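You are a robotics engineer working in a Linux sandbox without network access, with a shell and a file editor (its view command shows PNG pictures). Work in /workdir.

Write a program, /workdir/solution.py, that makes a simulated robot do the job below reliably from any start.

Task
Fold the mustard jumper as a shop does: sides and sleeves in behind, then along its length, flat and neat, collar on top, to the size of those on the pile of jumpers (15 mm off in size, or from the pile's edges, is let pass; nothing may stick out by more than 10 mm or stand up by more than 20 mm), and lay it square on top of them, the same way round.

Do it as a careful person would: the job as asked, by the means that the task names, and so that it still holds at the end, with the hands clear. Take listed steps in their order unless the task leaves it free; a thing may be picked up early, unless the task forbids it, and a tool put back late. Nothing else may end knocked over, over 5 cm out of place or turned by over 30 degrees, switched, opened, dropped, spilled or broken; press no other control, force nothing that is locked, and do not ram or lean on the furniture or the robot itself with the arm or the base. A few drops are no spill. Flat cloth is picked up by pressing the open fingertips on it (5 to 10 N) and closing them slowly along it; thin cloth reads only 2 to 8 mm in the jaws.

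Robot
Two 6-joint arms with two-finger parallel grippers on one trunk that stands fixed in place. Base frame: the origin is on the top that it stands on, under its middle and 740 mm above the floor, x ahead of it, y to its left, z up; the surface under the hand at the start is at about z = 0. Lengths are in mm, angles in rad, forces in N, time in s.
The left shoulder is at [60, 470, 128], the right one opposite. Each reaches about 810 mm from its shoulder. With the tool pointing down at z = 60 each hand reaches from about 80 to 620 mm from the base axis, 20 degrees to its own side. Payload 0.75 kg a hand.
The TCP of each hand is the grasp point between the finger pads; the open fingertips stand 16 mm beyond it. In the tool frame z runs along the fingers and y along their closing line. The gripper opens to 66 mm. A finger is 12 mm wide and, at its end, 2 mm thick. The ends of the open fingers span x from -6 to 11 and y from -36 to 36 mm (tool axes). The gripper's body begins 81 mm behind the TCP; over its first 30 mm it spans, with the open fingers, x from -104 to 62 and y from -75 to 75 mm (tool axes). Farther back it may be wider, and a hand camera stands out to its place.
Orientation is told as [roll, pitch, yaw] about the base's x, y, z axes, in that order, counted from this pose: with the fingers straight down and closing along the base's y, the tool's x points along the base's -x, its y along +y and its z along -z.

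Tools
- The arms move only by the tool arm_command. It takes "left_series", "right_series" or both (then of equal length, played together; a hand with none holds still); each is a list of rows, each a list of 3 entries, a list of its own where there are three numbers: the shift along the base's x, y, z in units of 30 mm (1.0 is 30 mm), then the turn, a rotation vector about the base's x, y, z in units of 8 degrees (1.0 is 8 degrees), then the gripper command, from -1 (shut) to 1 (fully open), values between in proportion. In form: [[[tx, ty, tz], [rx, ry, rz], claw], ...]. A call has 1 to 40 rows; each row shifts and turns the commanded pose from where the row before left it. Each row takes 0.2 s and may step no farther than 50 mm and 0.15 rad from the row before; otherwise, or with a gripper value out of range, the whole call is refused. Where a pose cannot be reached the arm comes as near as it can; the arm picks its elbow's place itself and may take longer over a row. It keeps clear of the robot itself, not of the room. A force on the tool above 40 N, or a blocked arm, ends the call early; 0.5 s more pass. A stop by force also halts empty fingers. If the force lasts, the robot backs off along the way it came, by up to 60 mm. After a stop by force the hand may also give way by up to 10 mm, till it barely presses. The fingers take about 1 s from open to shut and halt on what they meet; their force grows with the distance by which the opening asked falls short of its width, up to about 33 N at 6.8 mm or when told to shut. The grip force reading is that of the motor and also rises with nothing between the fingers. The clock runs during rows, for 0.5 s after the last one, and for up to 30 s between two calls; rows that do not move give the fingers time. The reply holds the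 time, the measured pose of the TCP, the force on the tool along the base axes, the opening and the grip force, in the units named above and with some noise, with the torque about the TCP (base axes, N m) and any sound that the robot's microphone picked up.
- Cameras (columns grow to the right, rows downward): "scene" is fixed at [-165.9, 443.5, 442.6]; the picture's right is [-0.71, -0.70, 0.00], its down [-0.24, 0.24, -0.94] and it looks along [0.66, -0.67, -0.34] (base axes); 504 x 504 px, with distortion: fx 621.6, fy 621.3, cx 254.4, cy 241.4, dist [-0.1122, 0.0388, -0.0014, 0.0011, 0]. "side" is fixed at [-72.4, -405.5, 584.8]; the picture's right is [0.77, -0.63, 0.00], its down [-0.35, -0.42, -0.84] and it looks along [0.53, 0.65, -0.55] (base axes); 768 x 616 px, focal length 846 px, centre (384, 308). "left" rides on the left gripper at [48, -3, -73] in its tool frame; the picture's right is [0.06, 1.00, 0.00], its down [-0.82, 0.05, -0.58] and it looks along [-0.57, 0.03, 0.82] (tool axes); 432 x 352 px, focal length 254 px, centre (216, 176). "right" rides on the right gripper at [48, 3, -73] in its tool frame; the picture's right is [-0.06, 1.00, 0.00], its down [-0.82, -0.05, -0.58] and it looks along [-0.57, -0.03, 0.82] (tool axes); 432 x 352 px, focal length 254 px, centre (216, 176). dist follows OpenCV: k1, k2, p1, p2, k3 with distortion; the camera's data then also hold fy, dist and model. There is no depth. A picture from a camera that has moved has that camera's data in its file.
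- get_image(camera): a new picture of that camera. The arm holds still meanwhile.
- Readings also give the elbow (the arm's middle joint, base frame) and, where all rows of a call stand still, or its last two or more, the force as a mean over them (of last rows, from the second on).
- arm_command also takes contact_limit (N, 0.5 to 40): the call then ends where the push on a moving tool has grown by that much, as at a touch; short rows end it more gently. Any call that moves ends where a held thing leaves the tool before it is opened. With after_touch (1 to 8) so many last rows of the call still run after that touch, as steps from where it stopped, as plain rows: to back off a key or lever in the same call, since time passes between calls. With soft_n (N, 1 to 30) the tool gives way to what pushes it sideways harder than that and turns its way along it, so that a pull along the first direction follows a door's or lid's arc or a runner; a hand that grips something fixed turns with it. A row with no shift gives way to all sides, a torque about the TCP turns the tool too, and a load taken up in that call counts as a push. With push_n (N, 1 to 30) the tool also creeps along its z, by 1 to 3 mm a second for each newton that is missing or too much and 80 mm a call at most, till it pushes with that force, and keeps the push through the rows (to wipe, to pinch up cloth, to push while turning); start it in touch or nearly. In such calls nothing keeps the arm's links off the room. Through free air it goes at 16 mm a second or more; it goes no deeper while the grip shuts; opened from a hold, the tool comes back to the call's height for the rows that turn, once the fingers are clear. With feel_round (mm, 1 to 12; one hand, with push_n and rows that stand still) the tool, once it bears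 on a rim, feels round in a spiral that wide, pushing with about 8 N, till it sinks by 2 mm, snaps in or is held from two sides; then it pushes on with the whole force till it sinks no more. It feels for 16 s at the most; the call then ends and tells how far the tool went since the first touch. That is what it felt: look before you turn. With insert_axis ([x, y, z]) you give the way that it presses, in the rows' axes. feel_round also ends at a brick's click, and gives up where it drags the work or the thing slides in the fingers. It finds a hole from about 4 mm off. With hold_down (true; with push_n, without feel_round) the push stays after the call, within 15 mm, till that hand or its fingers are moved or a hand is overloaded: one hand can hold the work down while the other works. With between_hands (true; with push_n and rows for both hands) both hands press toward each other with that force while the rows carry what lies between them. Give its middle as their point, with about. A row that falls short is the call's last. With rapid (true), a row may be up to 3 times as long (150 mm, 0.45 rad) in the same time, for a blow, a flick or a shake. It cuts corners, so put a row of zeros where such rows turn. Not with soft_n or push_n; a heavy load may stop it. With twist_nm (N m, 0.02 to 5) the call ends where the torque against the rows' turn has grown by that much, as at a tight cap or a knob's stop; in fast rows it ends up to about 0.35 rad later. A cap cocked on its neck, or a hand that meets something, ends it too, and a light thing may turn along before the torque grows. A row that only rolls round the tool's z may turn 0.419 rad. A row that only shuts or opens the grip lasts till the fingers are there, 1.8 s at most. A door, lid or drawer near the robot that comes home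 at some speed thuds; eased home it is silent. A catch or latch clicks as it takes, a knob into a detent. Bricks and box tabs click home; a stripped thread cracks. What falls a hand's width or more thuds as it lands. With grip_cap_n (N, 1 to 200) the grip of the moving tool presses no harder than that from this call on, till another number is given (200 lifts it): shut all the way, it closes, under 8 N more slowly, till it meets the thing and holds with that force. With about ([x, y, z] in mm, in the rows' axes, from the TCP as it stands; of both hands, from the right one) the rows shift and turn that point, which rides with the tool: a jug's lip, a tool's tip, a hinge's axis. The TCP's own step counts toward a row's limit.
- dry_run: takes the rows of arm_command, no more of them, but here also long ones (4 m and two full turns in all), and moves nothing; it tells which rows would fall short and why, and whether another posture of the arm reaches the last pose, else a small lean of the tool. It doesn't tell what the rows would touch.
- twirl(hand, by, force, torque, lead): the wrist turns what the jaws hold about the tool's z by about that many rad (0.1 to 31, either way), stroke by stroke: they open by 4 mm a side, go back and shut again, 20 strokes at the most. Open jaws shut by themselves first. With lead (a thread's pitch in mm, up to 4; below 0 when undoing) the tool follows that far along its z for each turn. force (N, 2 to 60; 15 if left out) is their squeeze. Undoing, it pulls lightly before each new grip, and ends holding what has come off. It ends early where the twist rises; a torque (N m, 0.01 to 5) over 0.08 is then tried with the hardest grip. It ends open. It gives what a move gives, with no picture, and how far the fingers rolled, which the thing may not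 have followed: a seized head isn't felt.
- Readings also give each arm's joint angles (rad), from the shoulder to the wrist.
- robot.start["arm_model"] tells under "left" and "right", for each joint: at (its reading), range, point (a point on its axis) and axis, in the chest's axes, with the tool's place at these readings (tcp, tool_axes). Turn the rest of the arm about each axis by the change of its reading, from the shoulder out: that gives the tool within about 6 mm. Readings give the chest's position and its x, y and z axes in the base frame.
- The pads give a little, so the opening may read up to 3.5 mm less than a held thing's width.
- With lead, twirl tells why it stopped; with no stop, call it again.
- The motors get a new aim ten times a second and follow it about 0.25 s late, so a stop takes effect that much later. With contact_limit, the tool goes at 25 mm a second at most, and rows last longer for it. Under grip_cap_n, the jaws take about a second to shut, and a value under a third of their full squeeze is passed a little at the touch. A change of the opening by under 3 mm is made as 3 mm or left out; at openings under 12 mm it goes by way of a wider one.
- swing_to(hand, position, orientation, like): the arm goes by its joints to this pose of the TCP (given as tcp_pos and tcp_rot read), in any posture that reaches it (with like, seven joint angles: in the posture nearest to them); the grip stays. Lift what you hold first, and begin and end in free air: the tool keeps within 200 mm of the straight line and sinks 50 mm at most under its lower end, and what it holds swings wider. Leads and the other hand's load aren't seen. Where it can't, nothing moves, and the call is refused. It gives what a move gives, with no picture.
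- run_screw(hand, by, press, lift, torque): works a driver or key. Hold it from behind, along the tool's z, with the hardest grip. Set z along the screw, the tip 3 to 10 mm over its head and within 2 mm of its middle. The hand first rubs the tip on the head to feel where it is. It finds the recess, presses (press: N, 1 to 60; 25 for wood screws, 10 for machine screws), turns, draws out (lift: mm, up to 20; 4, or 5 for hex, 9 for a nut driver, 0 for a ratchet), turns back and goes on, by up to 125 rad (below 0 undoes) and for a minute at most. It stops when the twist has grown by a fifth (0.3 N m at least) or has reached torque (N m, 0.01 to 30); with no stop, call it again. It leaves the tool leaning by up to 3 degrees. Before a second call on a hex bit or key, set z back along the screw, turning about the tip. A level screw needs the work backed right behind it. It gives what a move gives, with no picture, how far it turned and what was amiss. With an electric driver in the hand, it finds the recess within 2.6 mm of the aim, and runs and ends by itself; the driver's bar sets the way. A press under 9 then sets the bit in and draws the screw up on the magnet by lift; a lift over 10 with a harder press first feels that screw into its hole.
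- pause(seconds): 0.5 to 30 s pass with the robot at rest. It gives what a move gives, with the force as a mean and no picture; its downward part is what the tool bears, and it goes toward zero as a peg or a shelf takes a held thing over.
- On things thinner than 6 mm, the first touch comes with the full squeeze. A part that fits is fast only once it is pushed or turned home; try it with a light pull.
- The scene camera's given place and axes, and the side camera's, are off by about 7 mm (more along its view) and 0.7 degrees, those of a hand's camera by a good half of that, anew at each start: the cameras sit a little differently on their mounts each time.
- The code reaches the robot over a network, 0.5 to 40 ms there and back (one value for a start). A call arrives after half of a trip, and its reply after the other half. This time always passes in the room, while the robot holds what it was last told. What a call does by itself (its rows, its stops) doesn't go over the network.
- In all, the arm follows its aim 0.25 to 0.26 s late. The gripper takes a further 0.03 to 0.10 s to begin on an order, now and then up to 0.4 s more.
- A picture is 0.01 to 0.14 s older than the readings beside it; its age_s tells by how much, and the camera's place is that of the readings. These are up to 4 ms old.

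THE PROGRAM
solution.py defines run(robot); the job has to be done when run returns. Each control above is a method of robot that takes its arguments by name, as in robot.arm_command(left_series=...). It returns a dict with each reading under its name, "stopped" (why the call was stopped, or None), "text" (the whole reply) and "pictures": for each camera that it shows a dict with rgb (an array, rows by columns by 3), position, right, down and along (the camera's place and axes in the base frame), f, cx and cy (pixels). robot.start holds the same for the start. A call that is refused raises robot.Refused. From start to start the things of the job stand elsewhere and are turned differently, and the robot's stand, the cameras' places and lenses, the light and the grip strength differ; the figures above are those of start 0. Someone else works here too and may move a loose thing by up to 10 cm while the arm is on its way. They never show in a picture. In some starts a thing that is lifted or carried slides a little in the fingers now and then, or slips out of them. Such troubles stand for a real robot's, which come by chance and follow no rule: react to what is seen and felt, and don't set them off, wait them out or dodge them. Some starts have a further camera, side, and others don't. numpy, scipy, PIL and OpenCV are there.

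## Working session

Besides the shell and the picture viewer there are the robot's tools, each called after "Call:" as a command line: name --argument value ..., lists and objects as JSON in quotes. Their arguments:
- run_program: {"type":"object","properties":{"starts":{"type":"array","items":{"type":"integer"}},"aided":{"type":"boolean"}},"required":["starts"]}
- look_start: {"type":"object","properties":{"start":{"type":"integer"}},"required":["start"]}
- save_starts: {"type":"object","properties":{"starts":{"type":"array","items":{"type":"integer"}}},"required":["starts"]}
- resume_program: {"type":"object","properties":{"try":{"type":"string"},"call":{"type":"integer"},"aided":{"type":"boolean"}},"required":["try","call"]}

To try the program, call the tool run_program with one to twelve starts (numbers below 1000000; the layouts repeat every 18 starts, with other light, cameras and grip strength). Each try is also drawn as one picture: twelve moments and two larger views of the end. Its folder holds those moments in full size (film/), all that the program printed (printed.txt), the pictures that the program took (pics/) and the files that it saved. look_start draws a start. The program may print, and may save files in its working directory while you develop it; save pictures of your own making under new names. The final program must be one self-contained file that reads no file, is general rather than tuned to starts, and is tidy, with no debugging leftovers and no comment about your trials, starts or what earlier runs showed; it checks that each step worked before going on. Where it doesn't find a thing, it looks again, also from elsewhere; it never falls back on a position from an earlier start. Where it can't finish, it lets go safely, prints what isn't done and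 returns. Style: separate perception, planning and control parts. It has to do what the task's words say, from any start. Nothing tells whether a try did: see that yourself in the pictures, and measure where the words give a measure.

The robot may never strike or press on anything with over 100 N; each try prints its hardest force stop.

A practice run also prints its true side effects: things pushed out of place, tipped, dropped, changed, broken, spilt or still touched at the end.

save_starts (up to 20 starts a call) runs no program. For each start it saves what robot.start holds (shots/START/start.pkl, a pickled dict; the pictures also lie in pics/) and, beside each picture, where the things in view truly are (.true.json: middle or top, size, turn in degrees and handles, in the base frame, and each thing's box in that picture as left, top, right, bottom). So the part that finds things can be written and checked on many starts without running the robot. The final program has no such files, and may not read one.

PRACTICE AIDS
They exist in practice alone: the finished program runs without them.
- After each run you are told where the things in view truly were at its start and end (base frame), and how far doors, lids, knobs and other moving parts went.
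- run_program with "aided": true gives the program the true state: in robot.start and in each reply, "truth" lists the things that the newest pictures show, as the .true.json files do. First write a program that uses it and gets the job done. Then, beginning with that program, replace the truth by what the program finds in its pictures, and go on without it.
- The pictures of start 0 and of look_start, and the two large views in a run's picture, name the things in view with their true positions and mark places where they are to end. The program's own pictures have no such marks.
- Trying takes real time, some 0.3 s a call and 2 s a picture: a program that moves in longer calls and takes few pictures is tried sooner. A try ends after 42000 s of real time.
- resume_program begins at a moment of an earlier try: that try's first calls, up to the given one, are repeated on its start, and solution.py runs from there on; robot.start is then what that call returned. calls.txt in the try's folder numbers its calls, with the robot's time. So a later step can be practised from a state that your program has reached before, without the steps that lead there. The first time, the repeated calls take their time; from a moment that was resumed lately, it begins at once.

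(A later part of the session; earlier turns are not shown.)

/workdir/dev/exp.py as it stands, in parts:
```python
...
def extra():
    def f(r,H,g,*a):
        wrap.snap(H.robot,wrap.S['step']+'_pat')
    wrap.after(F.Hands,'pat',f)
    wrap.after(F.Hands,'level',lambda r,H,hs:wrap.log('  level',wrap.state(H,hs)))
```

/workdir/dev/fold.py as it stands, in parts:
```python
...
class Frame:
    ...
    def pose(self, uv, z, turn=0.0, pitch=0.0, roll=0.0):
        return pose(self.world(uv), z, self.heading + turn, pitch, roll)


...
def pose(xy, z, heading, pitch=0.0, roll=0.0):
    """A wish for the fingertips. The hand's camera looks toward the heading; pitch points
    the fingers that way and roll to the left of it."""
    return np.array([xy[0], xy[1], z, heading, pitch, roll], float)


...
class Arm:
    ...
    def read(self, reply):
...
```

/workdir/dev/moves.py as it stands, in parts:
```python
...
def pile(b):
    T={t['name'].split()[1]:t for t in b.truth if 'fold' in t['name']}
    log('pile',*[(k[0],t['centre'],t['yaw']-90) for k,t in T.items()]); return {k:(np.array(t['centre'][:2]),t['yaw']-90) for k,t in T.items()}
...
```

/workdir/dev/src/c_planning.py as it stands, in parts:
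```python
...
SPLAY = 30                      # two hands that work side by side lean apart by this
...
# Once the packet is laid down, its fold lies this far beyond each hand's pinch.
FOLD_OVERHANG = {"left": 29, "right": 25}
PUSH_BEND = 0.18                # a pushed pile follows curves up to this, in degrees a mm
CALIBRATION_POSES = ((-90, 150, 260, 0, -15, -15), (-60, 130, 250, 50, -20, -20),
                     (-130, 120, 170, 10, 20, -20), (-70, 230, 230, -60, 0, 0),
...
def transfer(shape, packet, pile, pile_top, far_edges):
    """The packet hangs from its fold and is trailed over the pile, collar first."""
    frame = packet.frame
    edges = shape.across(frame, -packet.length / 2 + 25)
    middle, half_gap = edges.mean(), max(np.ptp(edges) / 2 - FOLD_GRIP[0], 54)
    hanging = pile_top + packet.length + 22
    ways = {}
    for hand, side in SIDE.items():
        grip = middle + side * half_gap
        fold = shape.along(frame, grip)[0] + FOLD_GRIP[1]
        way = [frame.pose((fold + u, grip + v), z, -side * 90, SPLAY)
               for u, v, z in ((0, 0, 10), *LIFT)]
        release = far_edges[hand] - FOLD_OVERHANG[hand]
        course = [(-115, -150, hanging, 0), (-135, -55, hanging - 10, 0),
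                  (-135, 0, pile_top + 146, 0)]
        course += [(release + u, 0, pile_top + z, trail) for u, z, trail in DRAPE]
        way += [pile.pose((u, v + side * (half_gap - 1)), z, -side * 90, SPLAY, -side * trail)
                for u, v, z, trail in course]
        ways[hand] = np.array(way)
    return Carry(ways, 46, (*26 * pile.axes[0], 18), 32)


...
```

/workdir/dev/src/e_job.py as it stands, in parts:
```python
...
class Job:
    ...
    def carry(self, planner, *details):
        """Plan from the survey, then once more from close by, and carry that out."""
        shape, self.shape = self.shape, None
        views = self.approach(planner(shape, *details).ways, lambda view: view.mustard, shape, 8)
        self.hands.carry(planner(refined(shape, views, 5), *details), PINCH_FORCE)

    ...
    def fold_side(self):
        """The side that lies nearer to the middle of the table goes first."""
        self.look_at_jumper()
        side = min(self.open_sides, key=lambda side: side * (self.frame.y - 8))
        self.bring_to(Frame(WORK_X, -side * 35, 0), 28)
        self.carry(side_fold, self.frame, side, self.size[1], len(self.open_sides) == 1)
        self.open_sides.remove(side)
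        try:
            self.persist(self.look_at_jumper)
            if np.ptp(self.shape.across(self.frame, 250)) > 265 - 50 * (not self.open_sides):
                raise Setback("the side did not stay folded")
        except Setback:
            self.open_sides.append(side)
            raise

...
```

```bash
cd /workdir/dev; cat src/b_perception.py
```

```text
# ---------------------------------------------------------------------------------------------
# Perception
# ---------------------------------------------------------------------------------------------

# The cut of the jumper lying flat: u from the back of the neck to the hem, v to the left.
HALF_CUT = np.array([(1, 0), (-1, 22), (-12, 49), (2, 64), (36, 150), (50, 177), (70, 208),
                     (85, 231), (120, 267), (155, 302), (200, 343), (247, 384), (284, 353),
                     (266, 319), (158, 155), (168, 153), (243, 153), (330, 136), (367, 133)], float)
CUT = Shape(densified(np.vstack([HALF_CUT, (HALF_CUT * [1, -1])[:0:-1]]), 4))
ARMPIT = np.array([158.0, 157.0])
BODY_LENGTH = 367
FLAT_HEIGHT = 2
TIP_WEIGHT = 10                 # a corner counts as this many points of the outline
TIP_CORNERS = np.array([(7.2, -33.5), (-2.4, -33.5), (7.2, 33.5), (-2.4, 33.5)])    # tool axes


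def disc(diameter):
    return cv2.getStructuringElement(cv2.MORPH_ELLIPSE, (diameter, diameter))


class View:
    """A hand camera's picture, sorted by colour, and the place that it was taken from."""
    ZOOM = 2

    def __init__(self, picture, arm):
        self.arm, self.joints = arm, arm.joints
        self.focal = self.ZOOM * np.array([picture["f"], picture.get("fy") or picture["f"]])
        self.centre = self.ZOOM * np.array([picture["cx"], picture["cy"]]) - 0.5
        self.read_position = np.array(picture["position"], float)
        self.read_axes = np.array([picture[key] for key in ("right", "down", "along")]).T
        self.mount, self.tcp = arm.read_axes, arm.read_tcp
        self.correct(arm.errors)
        rgb = cv2.resize(picture["rgb"], None, fx=self.ZOOM, fy=self.ZOOM,
                         interpolation=cv2.INTER_CUBIC)
        if picture.get("dist") is not None:
            lens = np.vstack([np.c_[np.diag(self.focal), self.centre], [0, 0, 1]])
            rgb = cv2.undistort(rgb, lens, np.array(picture["dist"], float))
        hue, saturation, value = cv2.split(cv2.cvtColor(rgb, cv2.COLOR_RGB2HSV))
        yellowish = (hue > 12) & (hue < 34)
        self.hue, self.value = hue.astype(int), value
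        self.mustard = yellowish & (saturation > 120) & (value > 60)
        self.coloured = ~yellowish & (saturation > 100) & (value > 35)
        self.table = (saturation < 60) & (value > 100)
        dark = ((value < 80) & ~self.coloured).astype(np.uint8)
        self.hidden = cv2.dilate(cv2.morphologyEx(dark, cv2.MORPH_OPEN, disc(11)), disc(15)) > 0
        self.hidden[:5] = self.hidden[-5:] = self.hidden[:, :5] = self.hidden[:, -5:] = True

    def correct(self, errors):
        position = self.read_position + self.mount @ errors[9:12]
        axes = rotation(self.mount @ errors[12:]) @ self.read_axes
        self.position, self.axes = self.arm.truly(position, axes, self.joints, errors)
        self.in_tool = (position - self.tcp) @ self.mount, self.mount.T @ axes

    def of_hue(self, hue):
        return self.coloured & (np.abs(wrapped(self.hue - hue, 180)) < 14)

    def rays(self, pixels):
        return np.c_[(pixels - self.centre) / self.focal, np.ones(len(pixels))]

    def cast(self, pixels, z):
        """Where the rays through these pixels come down to this height."""
        rays = self.rays(pixels) @ self.axes.T
        drop = np.maximum(-rays[:, 2:], 0.05)
        return self.position[:2] + rays[:, :2] * (self.position[2] - z) / drop

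    def at_fingertips(self, pixels):
        """Where the rays through these pixels pass the fingertips, in tool axes."""
        position, axes = self.in_tool
        rays = self.rays(pixels) @ axes.T
        return position[:2] + rays[:, :2] * (FINGERTIPS[2] - position[2]) / rays[:, 2:]

    def from_above(self, layer, grid, z):
        """A layer of the picture at the grid's places; zero where it is not in view."""
        ahead = (np.dstack([grid, np.full(grid.shape[:2], z)]) - self.position) @ self.axes
        pixels = self.centre + self.focal * ahead[..., :2] / np.maximum(ahead[..., 2:], 1e-3)
        pixels = np.clip(pixels, -10, 1e4).astype(np.float32)
        return cv2.remap(layer.astype(np.uint8), pixels[..., 0], pixels[..., 1], cv2.INTER_NEAREST)

    def edge(self, mask):
        """The pixels at which the mask's large patches are seen to end."""
        contours = cv2.findContours(mask.astype(np.uint8), cv2.RETR_EXTERNAL,
                                    cv2.CHAIN_APPROX_NONE)[0]
        pixels = np.vstack([c[:, 0] for c in contours if cv2.contourArea(c) > 3000]
                           + [np.zeros((0, 2), int)])
        return pixels[~self.hidden[pixels[:, 1], pixels[:, 0]]][::5].astype(float)


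def table_grid(centre, reach, step=1.0):
    steps = np.arange(-reach, reach, step)
    return centre + np.stack(np.meshgrid(steps, steps, indexing="ij"), -1)


def outline(mask):
    """The rows and columns round the mask's largest patch, unless that is small."""
    mask = cv2.morphologyEx(mask.astype(np.uint8), cv2.MORPH_CLOSE, disc(7))
    contours = cv2.findContours(cv2.morphologyEx(mask, cv2.MORPH_OPEN, disc(5)),
                                cv2.RETR_EXTERNAL, cv2.CHAIN_APPROX_NONE)[0]
    largest = max(contours, key=cv2.contourArea, default=None)
    if largest is None or cv2.contourArea(largest) < 8000:
        return None
    return tuple(largest[:, 0, ::-1].T)


def mustard_shape(views, centre, z, carve=True):
    """The jumper's outline from above, and the share of it that is seen to end there."""
    grid = table_grid(centre, 520)
    cloth = np.any([v.from_above(v.mustard & ~v.hidden, grid, z) for v in views], axis=0)
    clear = np.any([v.from_above(~v.mustard & ~v.hidden, grid, z) for v in views], axis=0)
    cells = outline(cloth & ~clear if carve else cloth)
    if cells is None:
        return None, 0.0
    return Shape(grid[cells]), cv2.dilate(clear.astype(np.uint8), disc(7))[cells].mean()


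def refined(shape, views, z):
    """The outline, redrawn where these close views look right down on it."""
    grid = table_grid(shape.centroid, np.abs(shape.points - shape.centroid).max() + 30)
    cloth = shape.distance(grid) < 0
    for view in views:
        steep = np.linalg.norm(grid - view.position[:2], axis=-1) < 0.6 * view.position[2]
        seen = steep & (view.from_above(~view.hidden, grid, z) > 0)
        cloth[seen] = view.from_above(view.mustard, grid, z)[seen]
    cells = outline(cloth)
    return Shape(grid[cells]) if cells else shape


def landmarks(open_sides):
    """The points of the cut that stay on the outline while these sides are not folded."""
    u, v = CUT.points.T
    ends = (u < 20) | (u > 360)
    body = ends | ((u > 250) & (np.abs(v) < 160))
    return CUT.points[(np.isin(np.sign(v), open_sides) & body) | (ends & (np.abs(v) < 62))]


def overhang(shape, frame, side):
    """How far the outline reaches out from the centre line."""
    return (side * frame.local(shape.points)[:, 1]).max()


def align(shape, marks, guess):
    """The frame near the guess that puts the marks on the outline, and their usual miss."""
    shifts = table_grid(np.zeros(2), 128, 8).reshape(-1, 1, 2)
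    choices = []
    for turn in range(-30, 31, 5):
        frame = guess.moved(turn=turn)
        frame = Frame(*(frame.origin + guess.world(marks.mean(0)) - frame.world(marks.mean(0))),
                      frame.heading)
        misses = np.abs(shape.distance(frame.world(marks[::2]) + shifts))
        cost = np.minimum(misses, 25).mean(axis=1)
        choices.append((cost.min(), *(frame.origin + shifts[cost.argmin(), 0]), frame.heading))
    fit = least_squares(lambda x: shape.distance(Frame(*x).world(marks)), min(choices)[1:],
                        loss="cauchy", f_scale=3, x_scale=[1, 1, 0.3])
    return Frame(*fit.x), np.median(np.abs(fit.fun))


def tip_corners(views):
    """The pixels of the open fingertips' corners: all that stays dark in one camera's views."""
    value = np.max([view.value for view in views], axis=0)
    pixels = np.argwhere(cv2.morphologyEx(np.uint8(value < 115), cv2.MORPH_OPEN, disc(3)))[:, ::-1]
    places = views[0].at_fingertips(pixels)
    corners = []
    for corner, upward in zip(TIP_CORNERS, (1.3, -0.12, 1.3, -0.12)):
        near = np.abs(places - corner).max(axis=1) < 16
        if not near.any():
            raise Setback("a fingertip is not in its camera's view")
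        reach = pixels[near] @ unit([-np.sign(corner[1]), -upward])
        corners.append(pixels[near][reach > reach.max() - 0.7].mean(axis=0))
    return np.array(corners)


def calibrate(arms, views, frame):
    """Both arms' errors and the flat jumper's frame, from its outline and the fingertips."""
    edges = [(view, view.edge(view.mustard)) for view in views]
    edges = [(view, pixels[np.abs(CUT.distance(frame.local(view.cast(pixels, FLAT_HEIGHT)))) < 90])
             for view, pixels in edges]
    edges = [(view, pixels) for view, pixels in edges if len(pixels) > 30]

    def errors_in(x):
        return dict(zip(HANDS, x[3:].reshape(2, -1) * ERROR_SIZES))

    def misses(x):
        errors, place, result = errors_in(x), Frame(*x[:3]), []
        for view, pixels in edges:
            view.correct(errors[view.arm.hand])
            points = view.cast(pixels, FLAT_HEIGHT)
            ranges = np.hypot(np.linalg.norm(points - view.position[:2], axis=1), view.position[2])
            result.append(CUT.distance(place.local(points)) * 250 / ranges)
        return result

    def all_misses(x):
        cloth = misses(x)
        tips = [2 * (view.at_fingertips(pixels) - TIP_CORNERS).ravel() for view, pixels in fingers]
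        return np.concatenate(cloth + tips * TIP_WEIGHT + [x[3:]])

    own = [[view for view, _ in edges if view.arm is arm] for arm in arms.values()]
    if min(map(len, own)) < 4:
        raise Setback("the jumper is in too few pictures")
    fingers = [(of_hand[0], tip_corners(of_hand)) for of_hand in own]
    x = np.r_[frame.x, frame.y, frame.heading, np.zeros(2 * len(ERROR_SIZES))]
    for loss, scale in (("soft_l1", 8), ("soft_l1", 1.5), ("cauchy", 1.5)):
        x = least_squares(all_misses, x, loss=loss, f_scale=scale, max_nfev=12).x
    if max(np.median(np.abs(miss)) for miss in misses(x)) > 3:
        raise Setback("the pictures of the jumper do not agree")
    return errors_in(x), Frame(*x[:3])


def fit_box(points_at, guess, free_height=False):
    """The rectangle through an outline; points_at gives the outline for a supposed height."""
    def box_of(x):
        return Box(Frame(*x[:3]), x[3], x[4], x[5] if free_height else guess.height)

    points = points_at(guess.height)
    if len(points) < 60:
        return None
    centre, _, angle = cv2.minAreaRect(points.astype(np.float32))
    frame = Frame(*centre, guess.frame.heading + wrapped(angle - guess.frame.heading, 90))
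    x = start = np.r_[frame.x, frame.y, frame.heading, np.ptp(frame.local(points), axis=0) - 10,
                      [guess.height] * free_height]

    def misses(x):
        box = box_of(x)
        return np.r_[box.distance(points_at(box.height)), 0.2 * (x - start)]

    for scale in (6, 2):
        x = least_squares(misses, x, loss="soft_l1", f_scale=scale).x
    return box_of(x)


def pile_patch(view, z):
    """The middle and the hue of the coloured patch of a pile's size that lies on the table."""
    step = 2.0
    grid = table_grid(view.position[:2], 450, step)
    coloured = view.from_above(view.coloured & ~view.hidden, grid, z)
    coloured = cv2.morphologyEx(coloured, cv2.MORPH_OPEN, disc(7))
    table = view.from_above(view.table & ~view.hidden, grid, z) > 0
    count, labels = cv2.connectedComponents(coloured)
    choices = []
    for label in range(1, count):
        patch = (labels == label).astype(np.uint8)
        ring = cv2.dilate(patch, disc(21)) > cv2.dilate(patch, disc(9))
        if 110 ** 2 < patch.sum() * step ** 2 < 290 ** 2 and table[ring].mean() > 0.55:
            hue = np.bincount(view.from_above(view.hue, grid, z)[patch > 0]).argmax()
            choices.append((table[ring].mean(), *grid[patch > 0].mean(axis=0), hue))
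    if not choices:
        return None, None
    _, x, y, hue = max(choices)
    return np.array([x, y]), hue


def top_box(views, mask_of, guess):
    """The rectangle of the masked top of the pile; several views also give its height."""
    edges = []
    for view in views:
        mask = cv2.morphologyEx(mask_of(view).astype(np.uint8), cv2.MORPH_OPEN, disc(5))
        pixels = view.edge(mask)
        near = np.linalg.norm(view.cast(pixels, guess.height) - guess.frame.origin, axis=1) < 170
        edges.append((view, pixels[near]))
    return fit_box(lambda z: np.vstack([view.cast(pixels, z) for view, pixels in edges]), guess,
                   free_height=len(views) > 1)


def far_end(view, mask, box):
    """The u at which a camera that hovers over the box's far edge sees that edge."""
    u, v = box.frame.local(view.cast(view.edge(mask), box.height)).T
    near = (np.abs(u - box.length / 2) < 25) & (np.abs(v) < box.width / 2 - 25)
    if near.sum() < 10:
        raise Setback("the pile's far edge is not where it was seen")
    return np.median(u[near])


def collar_turn(view, box):
    """The turn that puts the collar at the near end of the box, found by its ribs and seams."""
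    detail = cv2.absdiff(cv2.GaussianBlur(view.value, (0, 0), 2),
                         cv2.GaussianBlur(view.value, (0, 0), 6))
    detail[cv2.dilate(view.hidden.astype(np.uint8), disc(25)) > 0] = 0
    patch = table_grid(np.array([-box.length / 2 + 45, 0]), 28)
    marks = {turn: view.from_above(detail, box.frame.moved(turn=turn).world(patch),
                                   box.height + 10).mean() for turn in (0, 90, 180, -90)}
    return max(marks, key=lambda turn: marks[turn] * (1.5 if turn == 0 else 1))


def mismatch(view, mask, shape, z, around):
    """The share of the mask near this place that clearly contradicts the shape."""
    grid = table_grid(around, 110, 2)
    steep = np.linalg.norm(grid - view.position[:2], axis=-1) < 1.3 * view.position[2]
    distance = shape.distance(grid)
    telling = steep & (np.abs(distance) > 14) & (view.from_above(~view.hidden, grid, z) > 0)
    wrong = (view.from_above(mask, grid, z) > 0) != (distance < 0)
    return wrong[telling].mean() if telling.any() else 0.0
```

```bash
cd /workdir; ls runs/027_start122 runs/027_start122/pics | head -120; cat dev/score2.py; cat dev/wrap.py; cat dev/exp.py; nproc; df -h /workdir | tail -1
```

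```text
runs/027_start122:
calls.txt
film.png
printed.txt
solution.py
"""score2.py RUNS -> extents of the laid jumper against the top slab, from a plain run's pictures."""
import sys,glob,json,numpy as np,cv2,fold as F
class NoArm:
    joints=None; read_axes=np.eye(3); read_tcp=np.zeros(3); errors=np.zeros(15)
    def truly(s,p,a,j,e): return p,a
def view(f):
    d=json.load(open(f[:-4]+'.json')); d['rgb']=cv2.imread(f)[:,:,::-1].copy(); v=F.View(d,NoArm()); v.rgb=cv2.resize(d['rgb'],None,fx=2,fy=2,interpolation=cv2.INTER_CUBIC); v.name=f; return v
ims=[]; o=[]
for run in sorted(sum((glob.glob(f'/workdir/runs/{r}'+('' if 'start' in r else '_start*')) for r in sys.argv[1].split(',')),[]),key=lambda x:int(x.split('start')[-1])):
    name=run.split('start')[-1]; bare=laid=None
    for f in sorted(glob.glob(run+'/pics/*_left.png'))[14:]:
        d=json.load(open(f[:-4]+'.json')); x,y,z=d['position']
        if not(z>340 and 90<y<235 and d['along'][2]<-.85): continue
        v=view(f); g=F.table_grid(v.position[:2],45,3); vis=v.from_above(~v.hidden,g,70)>0
        if (v.from_above(v.of_hue(110),g,70)>0)[vis].mean()>.8: bare=v; laid=None
        elif bare and abs(z-bare.position[2]-27)<14 and np.linalg.norm(v.position[:2]-bare.position[:2])<30 and (v.from_above(v.mustard,g,92)>0)[vis].mean()>.6: laid=v
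    if not laid: print(name,'-'); continue
    # level the camera: the slab's outline gives place and scale
    b=F.top_box([bare],lambda v:v.of_hue(110),F.Box(F.Frame(*bare.position[:2],-15),0,0,65)); k=np.array([b.length/171,b.width/166]); f=b.frame
    G=f.world(F.table_grid(np.zeros(2),125,.5)[::-1,::-1]*k); v=laid; z=92
    P=f.local(v.cast(v.edge(v.mustard),z))/k; P=P[np.abs(P).max(1)<135]
    med=lambda a,s:np.median(s*P[(s*P[:,a]>50)&(np.abs(P[:,1-a])<65),a])
    md=[med(0,-1),med(0,1),med(1,-1),med(1,1)]; ext=[-P[:,0].min(),P[:,0].max(),-P[:,1].min(),P[:,1].max()]
    box=F.fit_box(lambda z:P,F.Box(F.Frame(0,0,0),0,0,0)); o.append(md+ext)
    print(name,'near/far/right/left median',np.int_(np.round(md)).tolist(),'max',np.int_(np.round(ext)).tolist(),f'size {md[0]+md[1]:.0f}x{md[2]+md[3]:.0f} ({ext[0]+ext[1]:.0f}x{ext[2]+ext[3]:.0f}) turn {box.frame.heading:.1f}')
    im=np.dstack([v.from_above(v.rgb[...,c],G,z) for c in range(3)]).copy()
    for h,col in((92,(255,255,255)),(102,(255,0,0)),(77,(0,0,255))):
        a,bb=int(249-2*h),int(249+2*h); cv2.rectangle(im,(a,a),(bb,bb),col,1)
    im=cv2.resize(im,(350,350),interpolation=cv2.INTER_AREA); cv2.putText(im,name,(4,18),0,.6,(255,0,255),2); ims.append(im)
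print('mean',np.mean(o,0).round(1),'sd',np.std(o,0).round(1))
while len(ims)%6: ims.append(ims[0]*0)
cv2.imwrite('/tmp/s.png',np.vstack([np.hstack(ims[i:i+6]) for i in range(0,len(ims),6)])[:,:,::-1])
"""Development wrapper: logging, snapshots and checkpoints round fold.Job."""
import os,sys,time,pickle,traceback,shutil,numpy as np
import fold as F
np.set_printoptions(linewidth=220,suppress=True,precision=1)
S=dict(n=0,calls=0,t=0,truth=None,snap=True,step='')
def log(*a): print(*a,file=S['log'],flush=True)
def fr(f): return f'({f.x:.0f},{f.y:.0f},{f.heading:.1f})'
def bx(b): return f'{fr(b.frame)} {b.length:.0f}x{b.width:.0f} h{b.height:.0f}'
class Proxy:
    def __init__(s,robot): s.r=robot; s.start=robot.start; s.Refused=robot.Refused
    def arm_command(s,**k):
        S['calls']+=1; r=s.r.arm_command(**k); S['t']=r['t']
        for l in r['text'].split('\n'):
            if l and not l.startswith(('t:','left_','right_','chest','left joints','right joints','stopped in','stops so far','truth')): log('   TEXT',l[:200])
        return r
    def get_image(s,camera):
        S['calls']+=1; r=s.r.get_image(camera=camera); S['truth']=r.get('truth'); S['pic']=r['pictures'][camera]; return r
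def dump(tag,**d):
    if S['snap']: pickle.dump(dict(d,truth=S['truth']),open(f"{S['n']:03d}_{tag}.pkl",'wb')); S['n']+=1
def snap(robot,tag,cams=('side',)):
    if not S['snap']: return
    for c in cams:
        if c not in S['cams']: c='scene'
        robot.get_image(camera=c); dump(f'{tag}_{c}',pic=S['pic'])
def truth():
    o=[]
    for t in S['truth'] or []:
        if 'must' in t['name']: o.append(f"M neck{np.int_(t['neck']).tolist()} c{np.int_(t['centre']).tolist()} top{t['top_z']:.0f}")
        elif 'folded' in t['name']: o.append(f"{t['name'][7]}({t['centre'][0]:.0f},{t['centre'][1]:.0f},{t['yaw']-90:.0f})")
    return ' T:'+' '.join(o) if o else ''
def after(obj,name,fn):
    old=getattr(obj,name)
    def new(*a,**k):
        r=old(*a,**k); fn(r,*a,**k); return r
    setattr(obj,name,new)
def state(H,hs): return ' '.join(f"|{h[0]} {np.int_(a.tips).tolist()} e{np.round(a.tips-H.aim[h][:3]).astype(int).tolist()} F{a.support:.0f} g{a.gap:.1f}" for h in hs for a in [H.arms[h]])
def patch():
    if S.get('patched'): return
    S['patched']=1
    def looked(v,H,hand):
        p=dict(S['pic']); p.update(position=v.position,right=v.axes[:,0],down=v.axes[:,1],along=v.axes[:,2]); S['last']=S.get('last',[])[-1:]+[p]
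        dump(f"{S['step']}_{hand}",pic=p,raw=S['pic'],arm=pickle.dumps(v.arm))
    after(F.Hands,'look',looked)
    after(F.Hands,'press',lambda r,H,g,*a:log('  press',state(H,g)))
    after(F.Hands,'holding',lambda r,H,hs:log('  hold',state(H,hs)))
    after(F.Hands,'shove',lambda r,H,h,w:log('  shoved',w[1].round().tolist(),w[-2].round().tolist()))
    def moved(r,H,ways,step=45,**k):
        if step in(16,18): log('   slid',state(H,ways))
        if step==25 and S['step'] in S.get('snaplaid',()) and H.opening[next(iter(ways))]==0: snap(H.robot,S['step']+'_laid')
    after(F.Hands,'move',moved)
    after(F,'mismatch',lambda r,*a:log(f'  mismatch {r:.3f}') if r>.01 else 0)
    after(F,'calibrate',lambda r,*a:log('  cal',fr(r[1]),*[f"{np.degrees(e[:9])} {e[9:12]}" for e in r[0].values()],truth()))
    after(F,'mustard_shape',lambda r,*a,**k:(log(f'  seen {r[1]:.2f}') if r[1]<.95 else 0))
    after(F,'align',lambda r,*a:log(f'  align {fr(r[0])} miss {r[1]:.1f}',truth()))
    after(F,'top_box',lambda r,*a:log('  top',r and bx(r),truth()))
    after(F,'far_end',lambda r,v,m,b:log(f'  far {r:.1f} of {b.length/2:.1f}'))
    after(F.Job,'survey',lambda r,J,c,hw,st,z:dump(f"{S['step']}_map",pics=S['last'],shape=r.points,z=z))
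    def spans(J,us,vs,f):
        def t(fn,x):
            try: return np.round(fn(f,x)).astype(int).tolist()
            except F.Setback: return [0,0]
        log('  across',*[t(J.shape.across,u) for u in us],'along',*[t(J.shape.along,v) for v in vs])
    def lj(r,J):
        if J.shape is not S.get('shape') and len(J.open_sides)<2: log('  frame',fr(J.frame),truth() if not J.open_sides else ''); spans(J,(45,80,130,200,280,345),(-50,0,50),J.frame)
        S['shape']=J.shape
    after(F.Job,'look_at_jumper',lj)
    def lp(r,J):
        if J.shape is not S.get('shape'): log('  packet',bx(J.packet),truth()); spans(J,(-65,0,60),(-70,-48,0,48,70),J.frame)
        S['shape']=J.shape
    after(F.Job,'look_at_packet',lp)
    old=F.Setback.__init__
    def init(s,*a): old(s,*a); log('  SETBACK',*a)
    F.Setback.__init__=init
def variant(): return int(os.getcwd().split('start')[-1].split('_')[0])
NAMES='cal pile sleeveL sleeveR side1 side2 length turn fetch lay square return clear'.split()
def run(robot,ck=None,until=None,snaps=True,hook=None):
    S['log']=open('log.txt','a'); S['snap']=snaps; patch(); T=time.time(); P=Proxy(robot); S['calls']=0
    if snaps: shutil.copy(F.__file__,'fold_copy.txt')
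    if ck:
        J,keep=pickle.load(open(ck,'rb')); S.update(keep); J.hands.robot=P; first=NAMES.index(ck.split('ck_')[-1][:-3])
    else: J=F.Job(P); first=0; S['cams']=list(robot.start['pictures'])
    steps=J.steps()+[('return',J.return_pile),('clear',J.clear_hands)]
    try:
        for name,(text,step) in list(zip(NAMES,steps))[first:]:
            if name==until: break
            if J.flaws and J.flaws[-1].startswith('could not') and name not in('return','clear') or name=='return' and not J.home: continue
            S['step']=name; log(f"== {name} call {S['calls']} t {S['t']:.0f} real {time.time()-T:.0f}")
            if snaps:
                J.hands.robot=None; pickle.dump((J,{k:S[k] for k in('n','calls','cams')}),open(f'ck_{name}.pk','wb')); J.hands.robot=P
            if hook: hook(J,name)
            J.attempt(text,step)
            if name not in('cal','pile','fetch'): snap(P,name+'_end')
        if until and snaps:
            log(f"== {until} call {S['calls']}"); J.hands.robot=None; pickle.dump((J,{k:S[k] for k in('n','calls','cams')}),open(f'ck_{until}.pk','wb')); J.hands.robot=P
    except Exception: log(traceback.format_exc())
    log('END',J.flaws,f"t {S['t']:.0f} real {time.time()-T:.0f}",truth())
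    return J
"""Hooks for experiments."""
import numpy as np, fold as F, wrap
def install(**k):
    for a,b in k.items(): assert hasattr(F,a),a; setattr(F,a,b)
def extra():
    def f(r,H,g,*a):
        wrap.snap(H.robot,wrap.S['step']+'_pat')
    wrap.after(F.Hands,'pat',f)
    wrap.after(F.Hands,'level',lambda r,H,hs:wrap.log('  level',wrap.state(H,hs)))
2
/dev/vda        252G  6.4G   75G   8% /ls: cannot access 'runs/027_start122/pics': No such file or directory
```

View /workdir/runs/027_start122/film.png

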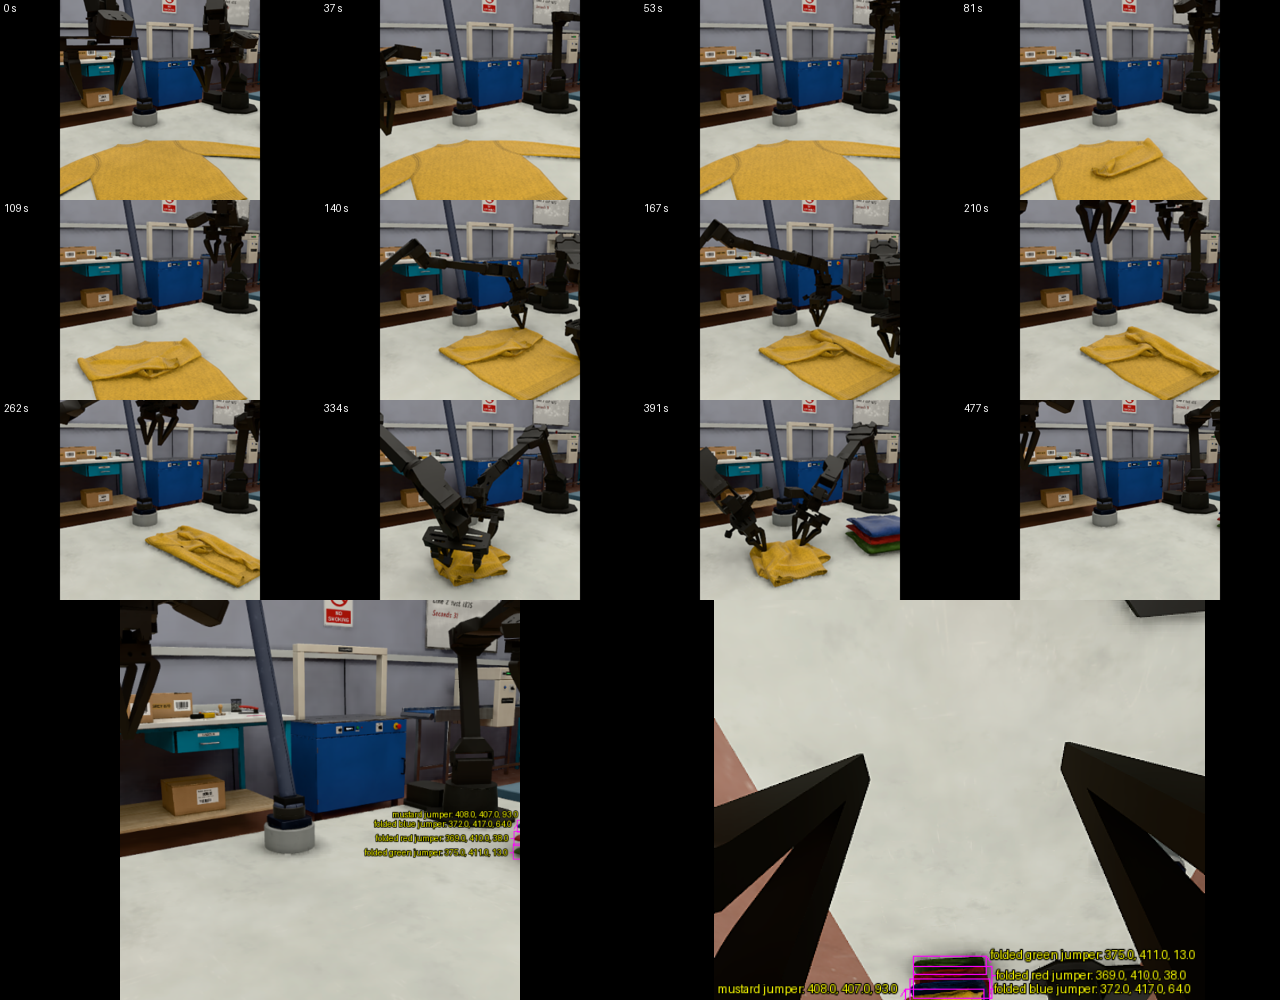

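```bash
cd /workdir; sed -n 100,260p runs/027_start122/calls.txt | awk '{printf "%s | ", $0} END {print ""}' | cut -c1-6000; cat dev/summ.py; cat dev/sheet.py; cat dev/score.py; cat dev/build.sh
```

```text
100 124.7 s arm_command | 101 127.8 s arm_command | 102 127.8 s get_image | 103 127.9 s get_image | 104 132.9 s arm_command | 105 132.9 s get_image | 106 132.9 s get_image | 107 134.2 s arm_command | 108 134.9 s arm_command | 109 135.8 s arm_command | 110 136.8 s arm_command | 111 137.5 s arm_command | 112 138.3 s arm_command | 113 139.4 s arm_command | 114 140.2 s arm_command | 115 144.2 s arm_command | 116 145.0 s arm_command | 117 145.8 s arm_command | 118 146.5 s arm_command | 119 147.5 s arm_command | 120 148.4 s arm_command | 121 150.0 s arm_command | 122 151.3 s arm_command | 123 152.9 s arm_command | 124 157.9 s arm_command | 125 157.9 s get_image | 126 157.9 s get_image | 127 162.7 s arm_command | 128 162.8 s get_image | 129 162.8 s get_image | 130 164.1 s arm_command | 131 164.8 s arm_command | 132 165.7 s arm_command | 133 166.7 s arm_command | 134 167.5 s arm_command | 135 168.2 s arm_command | 136 169.0 s arm_command | 137 169.7 s arm_command | 138 170.5 s arm_command | 139 172.0 s arm_command | 140 172.8 s arm_command | 141 173.9 s arm_command | 142 175.5 s arm_command | 143 176.4 s arm_command | 144 177.2 s arm_command | 145 177.9 s arm_command | 146 178.9 s arm_command | 147 179.7 s arm_command | 148 180.4 s arm_command | 149 181.2 s arm_command | 150 182.3 s arm_command | 151 183.1 s arm_command | 152 184.6 s arm_command | 153 186.2 s arm_command | 154 187.1 s arm_command | 155 187.9 s arm_command | 156 188.6 s arm_command | 157 189.6 s arm_command | 158 190.4 s arm_command | 159 191.1 s arm_command | 160 191.8 s arm_command | 161 192.6 s arm_command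 | 162 193.3 s arm_command | 163 194.7 s arm_command | 164 195.4 s arm_command | 165 199.1 s arm_command | 166 199.8 s arm_command | 167 200.7 s arm_command | 168 201.4 s arm_command | 169 202.2 s arm_command | 170 203.3 s arm_command | 171 204.9 s arm_command | 172 210.4 s arm_command | 173 210.4 s get_image | 174 210.5 s get_image | 175 213.8 s arm_command | 176 213.8 s get_image | 177 213.9 s get_image | 178 215.2 s arm_command | 179 216.0 s arm_command | 180 216.8 s arm_command | 181 217.5 s arm_command | 182 218.5 s arm_command | 183 219.2 s arm_command | 184 220.0 s arm_command | 185 220.7 s arm_command | 186 221.6 s arm_command | 187 223.0 s arm_command | 188 224.6 s arm_command | 189 227.4 s arm_command | 190 227.4 s get_image | 191 227.5 s get_image | 192 232.4 s arm_command | 193 232.5 s get_image | 194 232.5 s get_image | 195 233.7 s arm_command | 196 234.6 s arm_command | 197 235.3 s arm_command | 198 236.1 s arm_command | 199 237.1 s arm_command | 200 237.8 s arm_command | 201 238.6 s arm_command | 202 239.5 s arm_command | 203 240.3 s arm_command | 204 241.0 s arm_command | 205 246.6 s arm_command | 206 247.3 s arm_command | 207 251.2 s arm_command | 208 251.9 s arm_command | 209 252.7 s arm_command | 210 253.4 s arm_command | 211 254.2 s arm_command | 212 255.1 s arm_command | 213 256.7 s arm_command | 214 262.2 s arm_command | 215 262.2 s get_image | 216 262.2 s get_image | 217 265.3 s arm_command | 218 265.4 s get_image | 219 265.4 s get_image | 220 266.6 s arm_command | 221 267.4 s arm_command | 222 268.1 s arm_command | 223 268.9 s arm_command | 224 269.9 s arm_command | 225 270.6 s arm_command | 226 271.4 s arm_command | 227 272.1 s arm_command | 228 272.9 s arm_command | 229 274.0 s arm_command | 230 274.8 s arm_command | 231 281.9 s arm_command | 232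 282.6 s arm_command | 233 283.6 s arm_command | 234 284.3 s arm_command | 235 285.1 s arm_command | 236 286.2 s arm_command | 237 288.0 s arm_command | 238 290.5 s arm_command | 239 290.5 s get_image | 240 290.5 s get_image | 241 293.6 s arm_command | 242 293.6 s get_image | 243 293.7 s get_image | 244 294.9 s arm_command | 245 295.6 s arm_command | 246 296.4 s arm_command | 247 297.1 s arm_command | 248 298.1 s arm_command | 249 298.9 s arm_command | 250 299.6 s arm_command | 251 300.4 s arm_command | 252 301.1 s arm_command | 253 301.9 s arm_command | 254 302.6 s arm_command | 255 303.4 s arm_command | 256 304.1 s arm_command | 257 304.9 s arm_command | 258 309.0 s arm_command | 259 310.6 s arm_command | 260 313.6 s arm_command | 
import sys,glob,re
for run in sorted(glob.glob(f'/workdir/runs/{sys.argv[1]}_start*'),key=lambda x:int(x.split('start')[-1])):
    L=open(run+'/log.txt').read(); o=[]
    for part in L.split('== ')[1:]:
        n=part.split()[0]; t=re.findall(r'top(\d+)',part); g=[re.findall(r' g([\d.]+)',l) for l in part.split('\n') if l.startswith('  hold')]
        sb=re.findall(r'SETBACK (.*)',part); pk=re.findall(r'packet \S+ (\S+)',part); tp=re.findall(r'  top \S+ (\S+)',part)
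        if n in('cal','pile','fetch','lay0','return','clear') and not sb: continue
        o.append(n[:3]+n[-1]+(':'+(t[0]+'>' if n=='square' else '')+t[-1] if t else '')+(' g'+'/'.join(g[0]) if g else '')+(' '+pk[-1] if pk and n=='length' else '')+(' '+tp[-1] if tp and n=='square' else '')+''.join(f' [{x[:26]}]' for x in dict.fromkeys(sb)))
    print(run.split('start')[-1],' '.join(o),*(re.findall(r'END (\[[^\]]+\])',L)+re.findall(r'\w*Error.*',L)))
"""sheet.py RUNS PATTERNS COLS WIDTH -> /tmp/s.png"""
import sys,glob,pickle,cv2,numpy as np,os
from util import project
runs=[]
for r in sys.argv[1].split(','): runs+=sorted(glob.glob(r if r[0]=='/' else f'/workdir/runs/{r}'+('' if 'start' in r else '_*')),key=lambda x:int(x.split('start')[-1]))
pat=sys.argv[2]; cols=int(sys.argv[3]); W=int(sys.argv[4])//cols; H=int(W*float(os.environ.get('A',.85))); ims=[]
def top(pics,lo,hi,z):
    X,Y=np.meshgrid(np.arange(hi[0],lo[0],-1.),np.arange(hi[1],lo[1],-1.),indexing='ij'); col=np.zeros(X.shape+(3,),np.uint8); best=np.full(X.shape,1e9)
    for p in pics:
        uv=np.nan_to_num(project(p,np.stack([X,Y,X*0+z],-1)),nan=-10).astype(np.float32)-.5; c=cv2.remap(p['rgb'],uv[...,0],uv[...,1],cv2.INTER_CUBIC)
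        d=np.hypot(X-p['position'][0],Y-p['position'][1])+1000*(cv2.dilate((c.max(2)<45).astype(np.uint8),np.ones((9,9)))>0); k=d<best; best[k]=d[k]; col[k]=c[k]
    col[((X.round()%50==0)&(Y.round()%6==0))|((Y.round()%50==0)&(X.round()%6==0))]=0
    return col
for run in runs:
  fs=[]
  for p in pat.split(','):
    p,_,k=p.partition('@'); g=sorted(glob.glob(f'{run}/*_{p}.pkl')); fs+=g if not k else g[int(k):][:1] or [None]
  for f in fs:
    if f is None: ims.append(np.zeros((H,W,3),np.uint8)); continue
    d=pickle.load(open(f,'rb'))
    if 'pics' in d:
        C=d['shape']; lo,hi=C.min(0)-20,C.max(0)+20; im=top(d['pics'],lo,hi,d['z']); I=(hi-C[::4]).astype(int); im[I[:,0],I[:,1]]=(0,0,255)
    else:
        im=d['pic']['rgb']
        if not os.environ.get('FULL'):
            h=cv2.cvtColor(im,cv2.COLOR_RGB2HSV); m=((h[...,0]>16)&(h[...,0]<32)&(h[...,1]>150)&(h[...,2]>70)).astype(np.uint8)
            n,l,st,_=cv2.connectedComponentsWithStats(m); k=[i for i in range(1,n) if st[i,4]>.25*st[1:,4].max()]
            if k: x,y,w,hh=cv2.boundingRect(np.isin(l,k).astype(np.uint8)); im=im[max(0,y-25):y+hh+30,max(0,x-25):x+w+25]
    k=min(W/im.shape[1],H/im.shape[0]); im=cv2.resize(im,None,fx=k,fy=k,interpolation=cv2.INTER_AREA if k<1 else cv2.INTER_CUBIC)
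    c=np.zeros((H,W,3),np.uint8); c[:im.shape[0],:im.shape[1]]=im[:H,:W]
    cv2.putText(c,run.split('start')[-1]+' '+os.path.basename(f)[:-4],(2,H-4),0,.42,(255,0,255),1); ims.append(c)
while len(ims)%cols: ims.append(np.zeros((H,W,3),np.uint8))
cv2.imwrite('/tmp/s.png',np.vstack([np.hstack(ims[i:i+cols]) for i in range(0,len(ims),cols)])[:,:,::-1])
"""score.py RUN [first] -> extents of the laid jumper in the top slab's frame, and /tmp/s.png"""
import sys,glob,pickle,re,numpy as np,cv2,fold as F
def view(f):
    d=pickle.load(open(f,'rb')); return F.View(d['raw'],pickle.loads(d['arm'])),d
ims=[]; first=len(sys.argv)>2
for run in sorted(sum((glob.glob(f'/workdir/runs/{r}'+('' if 'start' in r else '_start*')) for r in sys.argv[1].split(',')),[]),key=lambda x:int(x.split('start')[-1])):
    L=open(run+'/log.txt').read(); fs=sorted(glob.glob(run+'/*_square_left.pkl'))
    if len(fs)<1: print(run.split('start')[-1],'-'); continue
    fs=fs[:2] if first else fs[-2:]; vs=[view(f) for f in fs]; T=vs[-1][1]['truth'] or []
    line=re.findall(r'  top \((.*?)\) \S+ h(\d+)(.*)',L.split('== lay')[1].split('== square')[0])[-1]; f=F.Frame(*map(float,line[0].split(',')))
    b0=re.findall(r' b\((.*?)\)',line[2]); b=[t for t in T if 'blue' in t['name']]; m=[t for t in T if 'must' in t['name']]
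    if b0 and b: b0=F.Frame(*map(float,b0[0].split(','))); f=F.Frame(*(f.origin+np.array(b[0]['centre'][:2])-b0.origin),f.heading+b[0]['yaw']-90-b0.heading)
    z=int(line[1])+26; G=f.world(F.table_grid(np.zeros(2),125,.5)[::-1,::-1])
    seen=[v.from_above(v.mustard|v.hidden,G,z)>0 for v,_ in vs]; any_=[v.from_above(v.mustard,G,z)>0 for v,_ in vs]
    M=cv2.morphologyEx((np.all(seen,0)&np.any(any_,0)).astype(np.uint8),cv2.MORPH_OPEN,F.disc(5)); I=np.argwhere(M); P=124.5-I/2
    c=cv2.findContours(M,cv2.RETR_EXTERNAL,cv2.CHAIN_APPROX_NONE)[0]; C=124.5-max(c,key=len)[:,0,::-1]/2
    med=lambda k,s:np.median(s*C[(s*C[:,k]>55)&(np.abs(C[:,1-k])<65),k])
    ext=[-P[:,0].min(),P[:,0].max(),-P[:,1].min(),P[:,1].max()]; md=[med(0,-1),med(0,1),med(1,-1),med(1,1)]
    extra=f"top{m[0]['top_z']-77:.0f} neck{np.int_(F.Frame(*b[0]['centre'][:2],b[0]['yaw']-90).local(m[0]['neck'][:2])).tolist()} z{m[0]['neck'][2]:.0f}" if m and b else ''
    print(run.split('start')[-1],'near/far/right/left median',np.int_(md).tolist(),'max',np.int_(ext).tolist(),f'size {md[0]+md[1]:.0f}x{md[2]+md[3]:.0f}',extra)
    v,d=vs[-1]; rgb=cv2.resize(d['raw']['rgb'],None,fx=2,fy=2,interpolation=cv2.INTER_CUBIC); im=np.dstack([v.from_above(rgb[...,k],G,z) for k in range(3)]).copy()
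    for h,col in((85,(255,255,255)),(100,(255,0,0)),(77,(0,0,255))):
        a,bb=int(249-2*h),int(249+2*h); cv2.rectangle(im,(a,a),(bb,bb),col,1)
    im=cv2.resize(im,(350,350),interpolation=cv2.INTER_AREA); cv2.putText(im,run.split('start')[-1],(4,18),0,.6,(255,0,255),2); ims.append(im)
while len(ims)%6: ims.append(ims[0]*0)
cv2.imwrite('/tmp/s.png',np.vstack([np.hstack(ims[i:i+6]) for i in range(0,len(ims),6)])[:,:,::-1])
#!/bin/bash
cat /workdir/dev/src/[a-e]_*.py > /workdir/dev/fold.py
```

```bash
cd /workdir/dev; cp fold.py /workdir/dev/fold_027.txt
python3 - <<'E'
import re
p='src/c_planning.py'; s=open(p).read()
s=s.replace('''FOLD_OVERHANG = {"left": 29, "right": 25}
''','''FOLD_OVERHANG = {"left": 29, "right": 25}
SPREAD, DRIFT = 3, -2           # on its way to the pile the packet grows wider and shifts in v
''')
s=s.replace('''        way += [pile.pose((u, v + side * (half_gap - 1)), z, -side * 90, SPLAY, -side * trail)
                for u, v, z, trail in course]
''','''        beside = side * (half_gap - 1) - DRIFT
        way += [pile.pose((u, v + beside), z, -side * 90, SPLAY, -side * trail)
                for u, v, z, trail in course]
''')
open(p,'w').write(s)
p='src/e_job.py'; s=open(p).read()
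s=s.replace("self.carry(side_fold, self.frame, side, self.size[1], len(self.open_sides) == 1)","self.carry(side_fold, self.frame, side, self.size[1] - SPREAD, len(self.open_sides) == 1)")
open(p,'w').write(s)
E
./build.sh; awk 'length>100' fold.py; OMP_NUM_THREADS=1 timeout 500 python3 mock.py 14 2>&1 | tail -5
cat > /workdir/solution.py <<'E'
import sys; sys.path.insert(0,'/workdir/dev')
import wrap, exp, fold
def run(robot):
    exp.extra(); wrap.run(robot)
E
```

```text
     length pole 9 right [125. -37. 144.]
     turn pole 4 right [159. -17.  21.]
     lay clash 2 [420. 186. 102.] [379.  88. 102.]
     lay pole 3 right [165.  66. 298.]
     return pile 10 left [396. 313.  14.]
```

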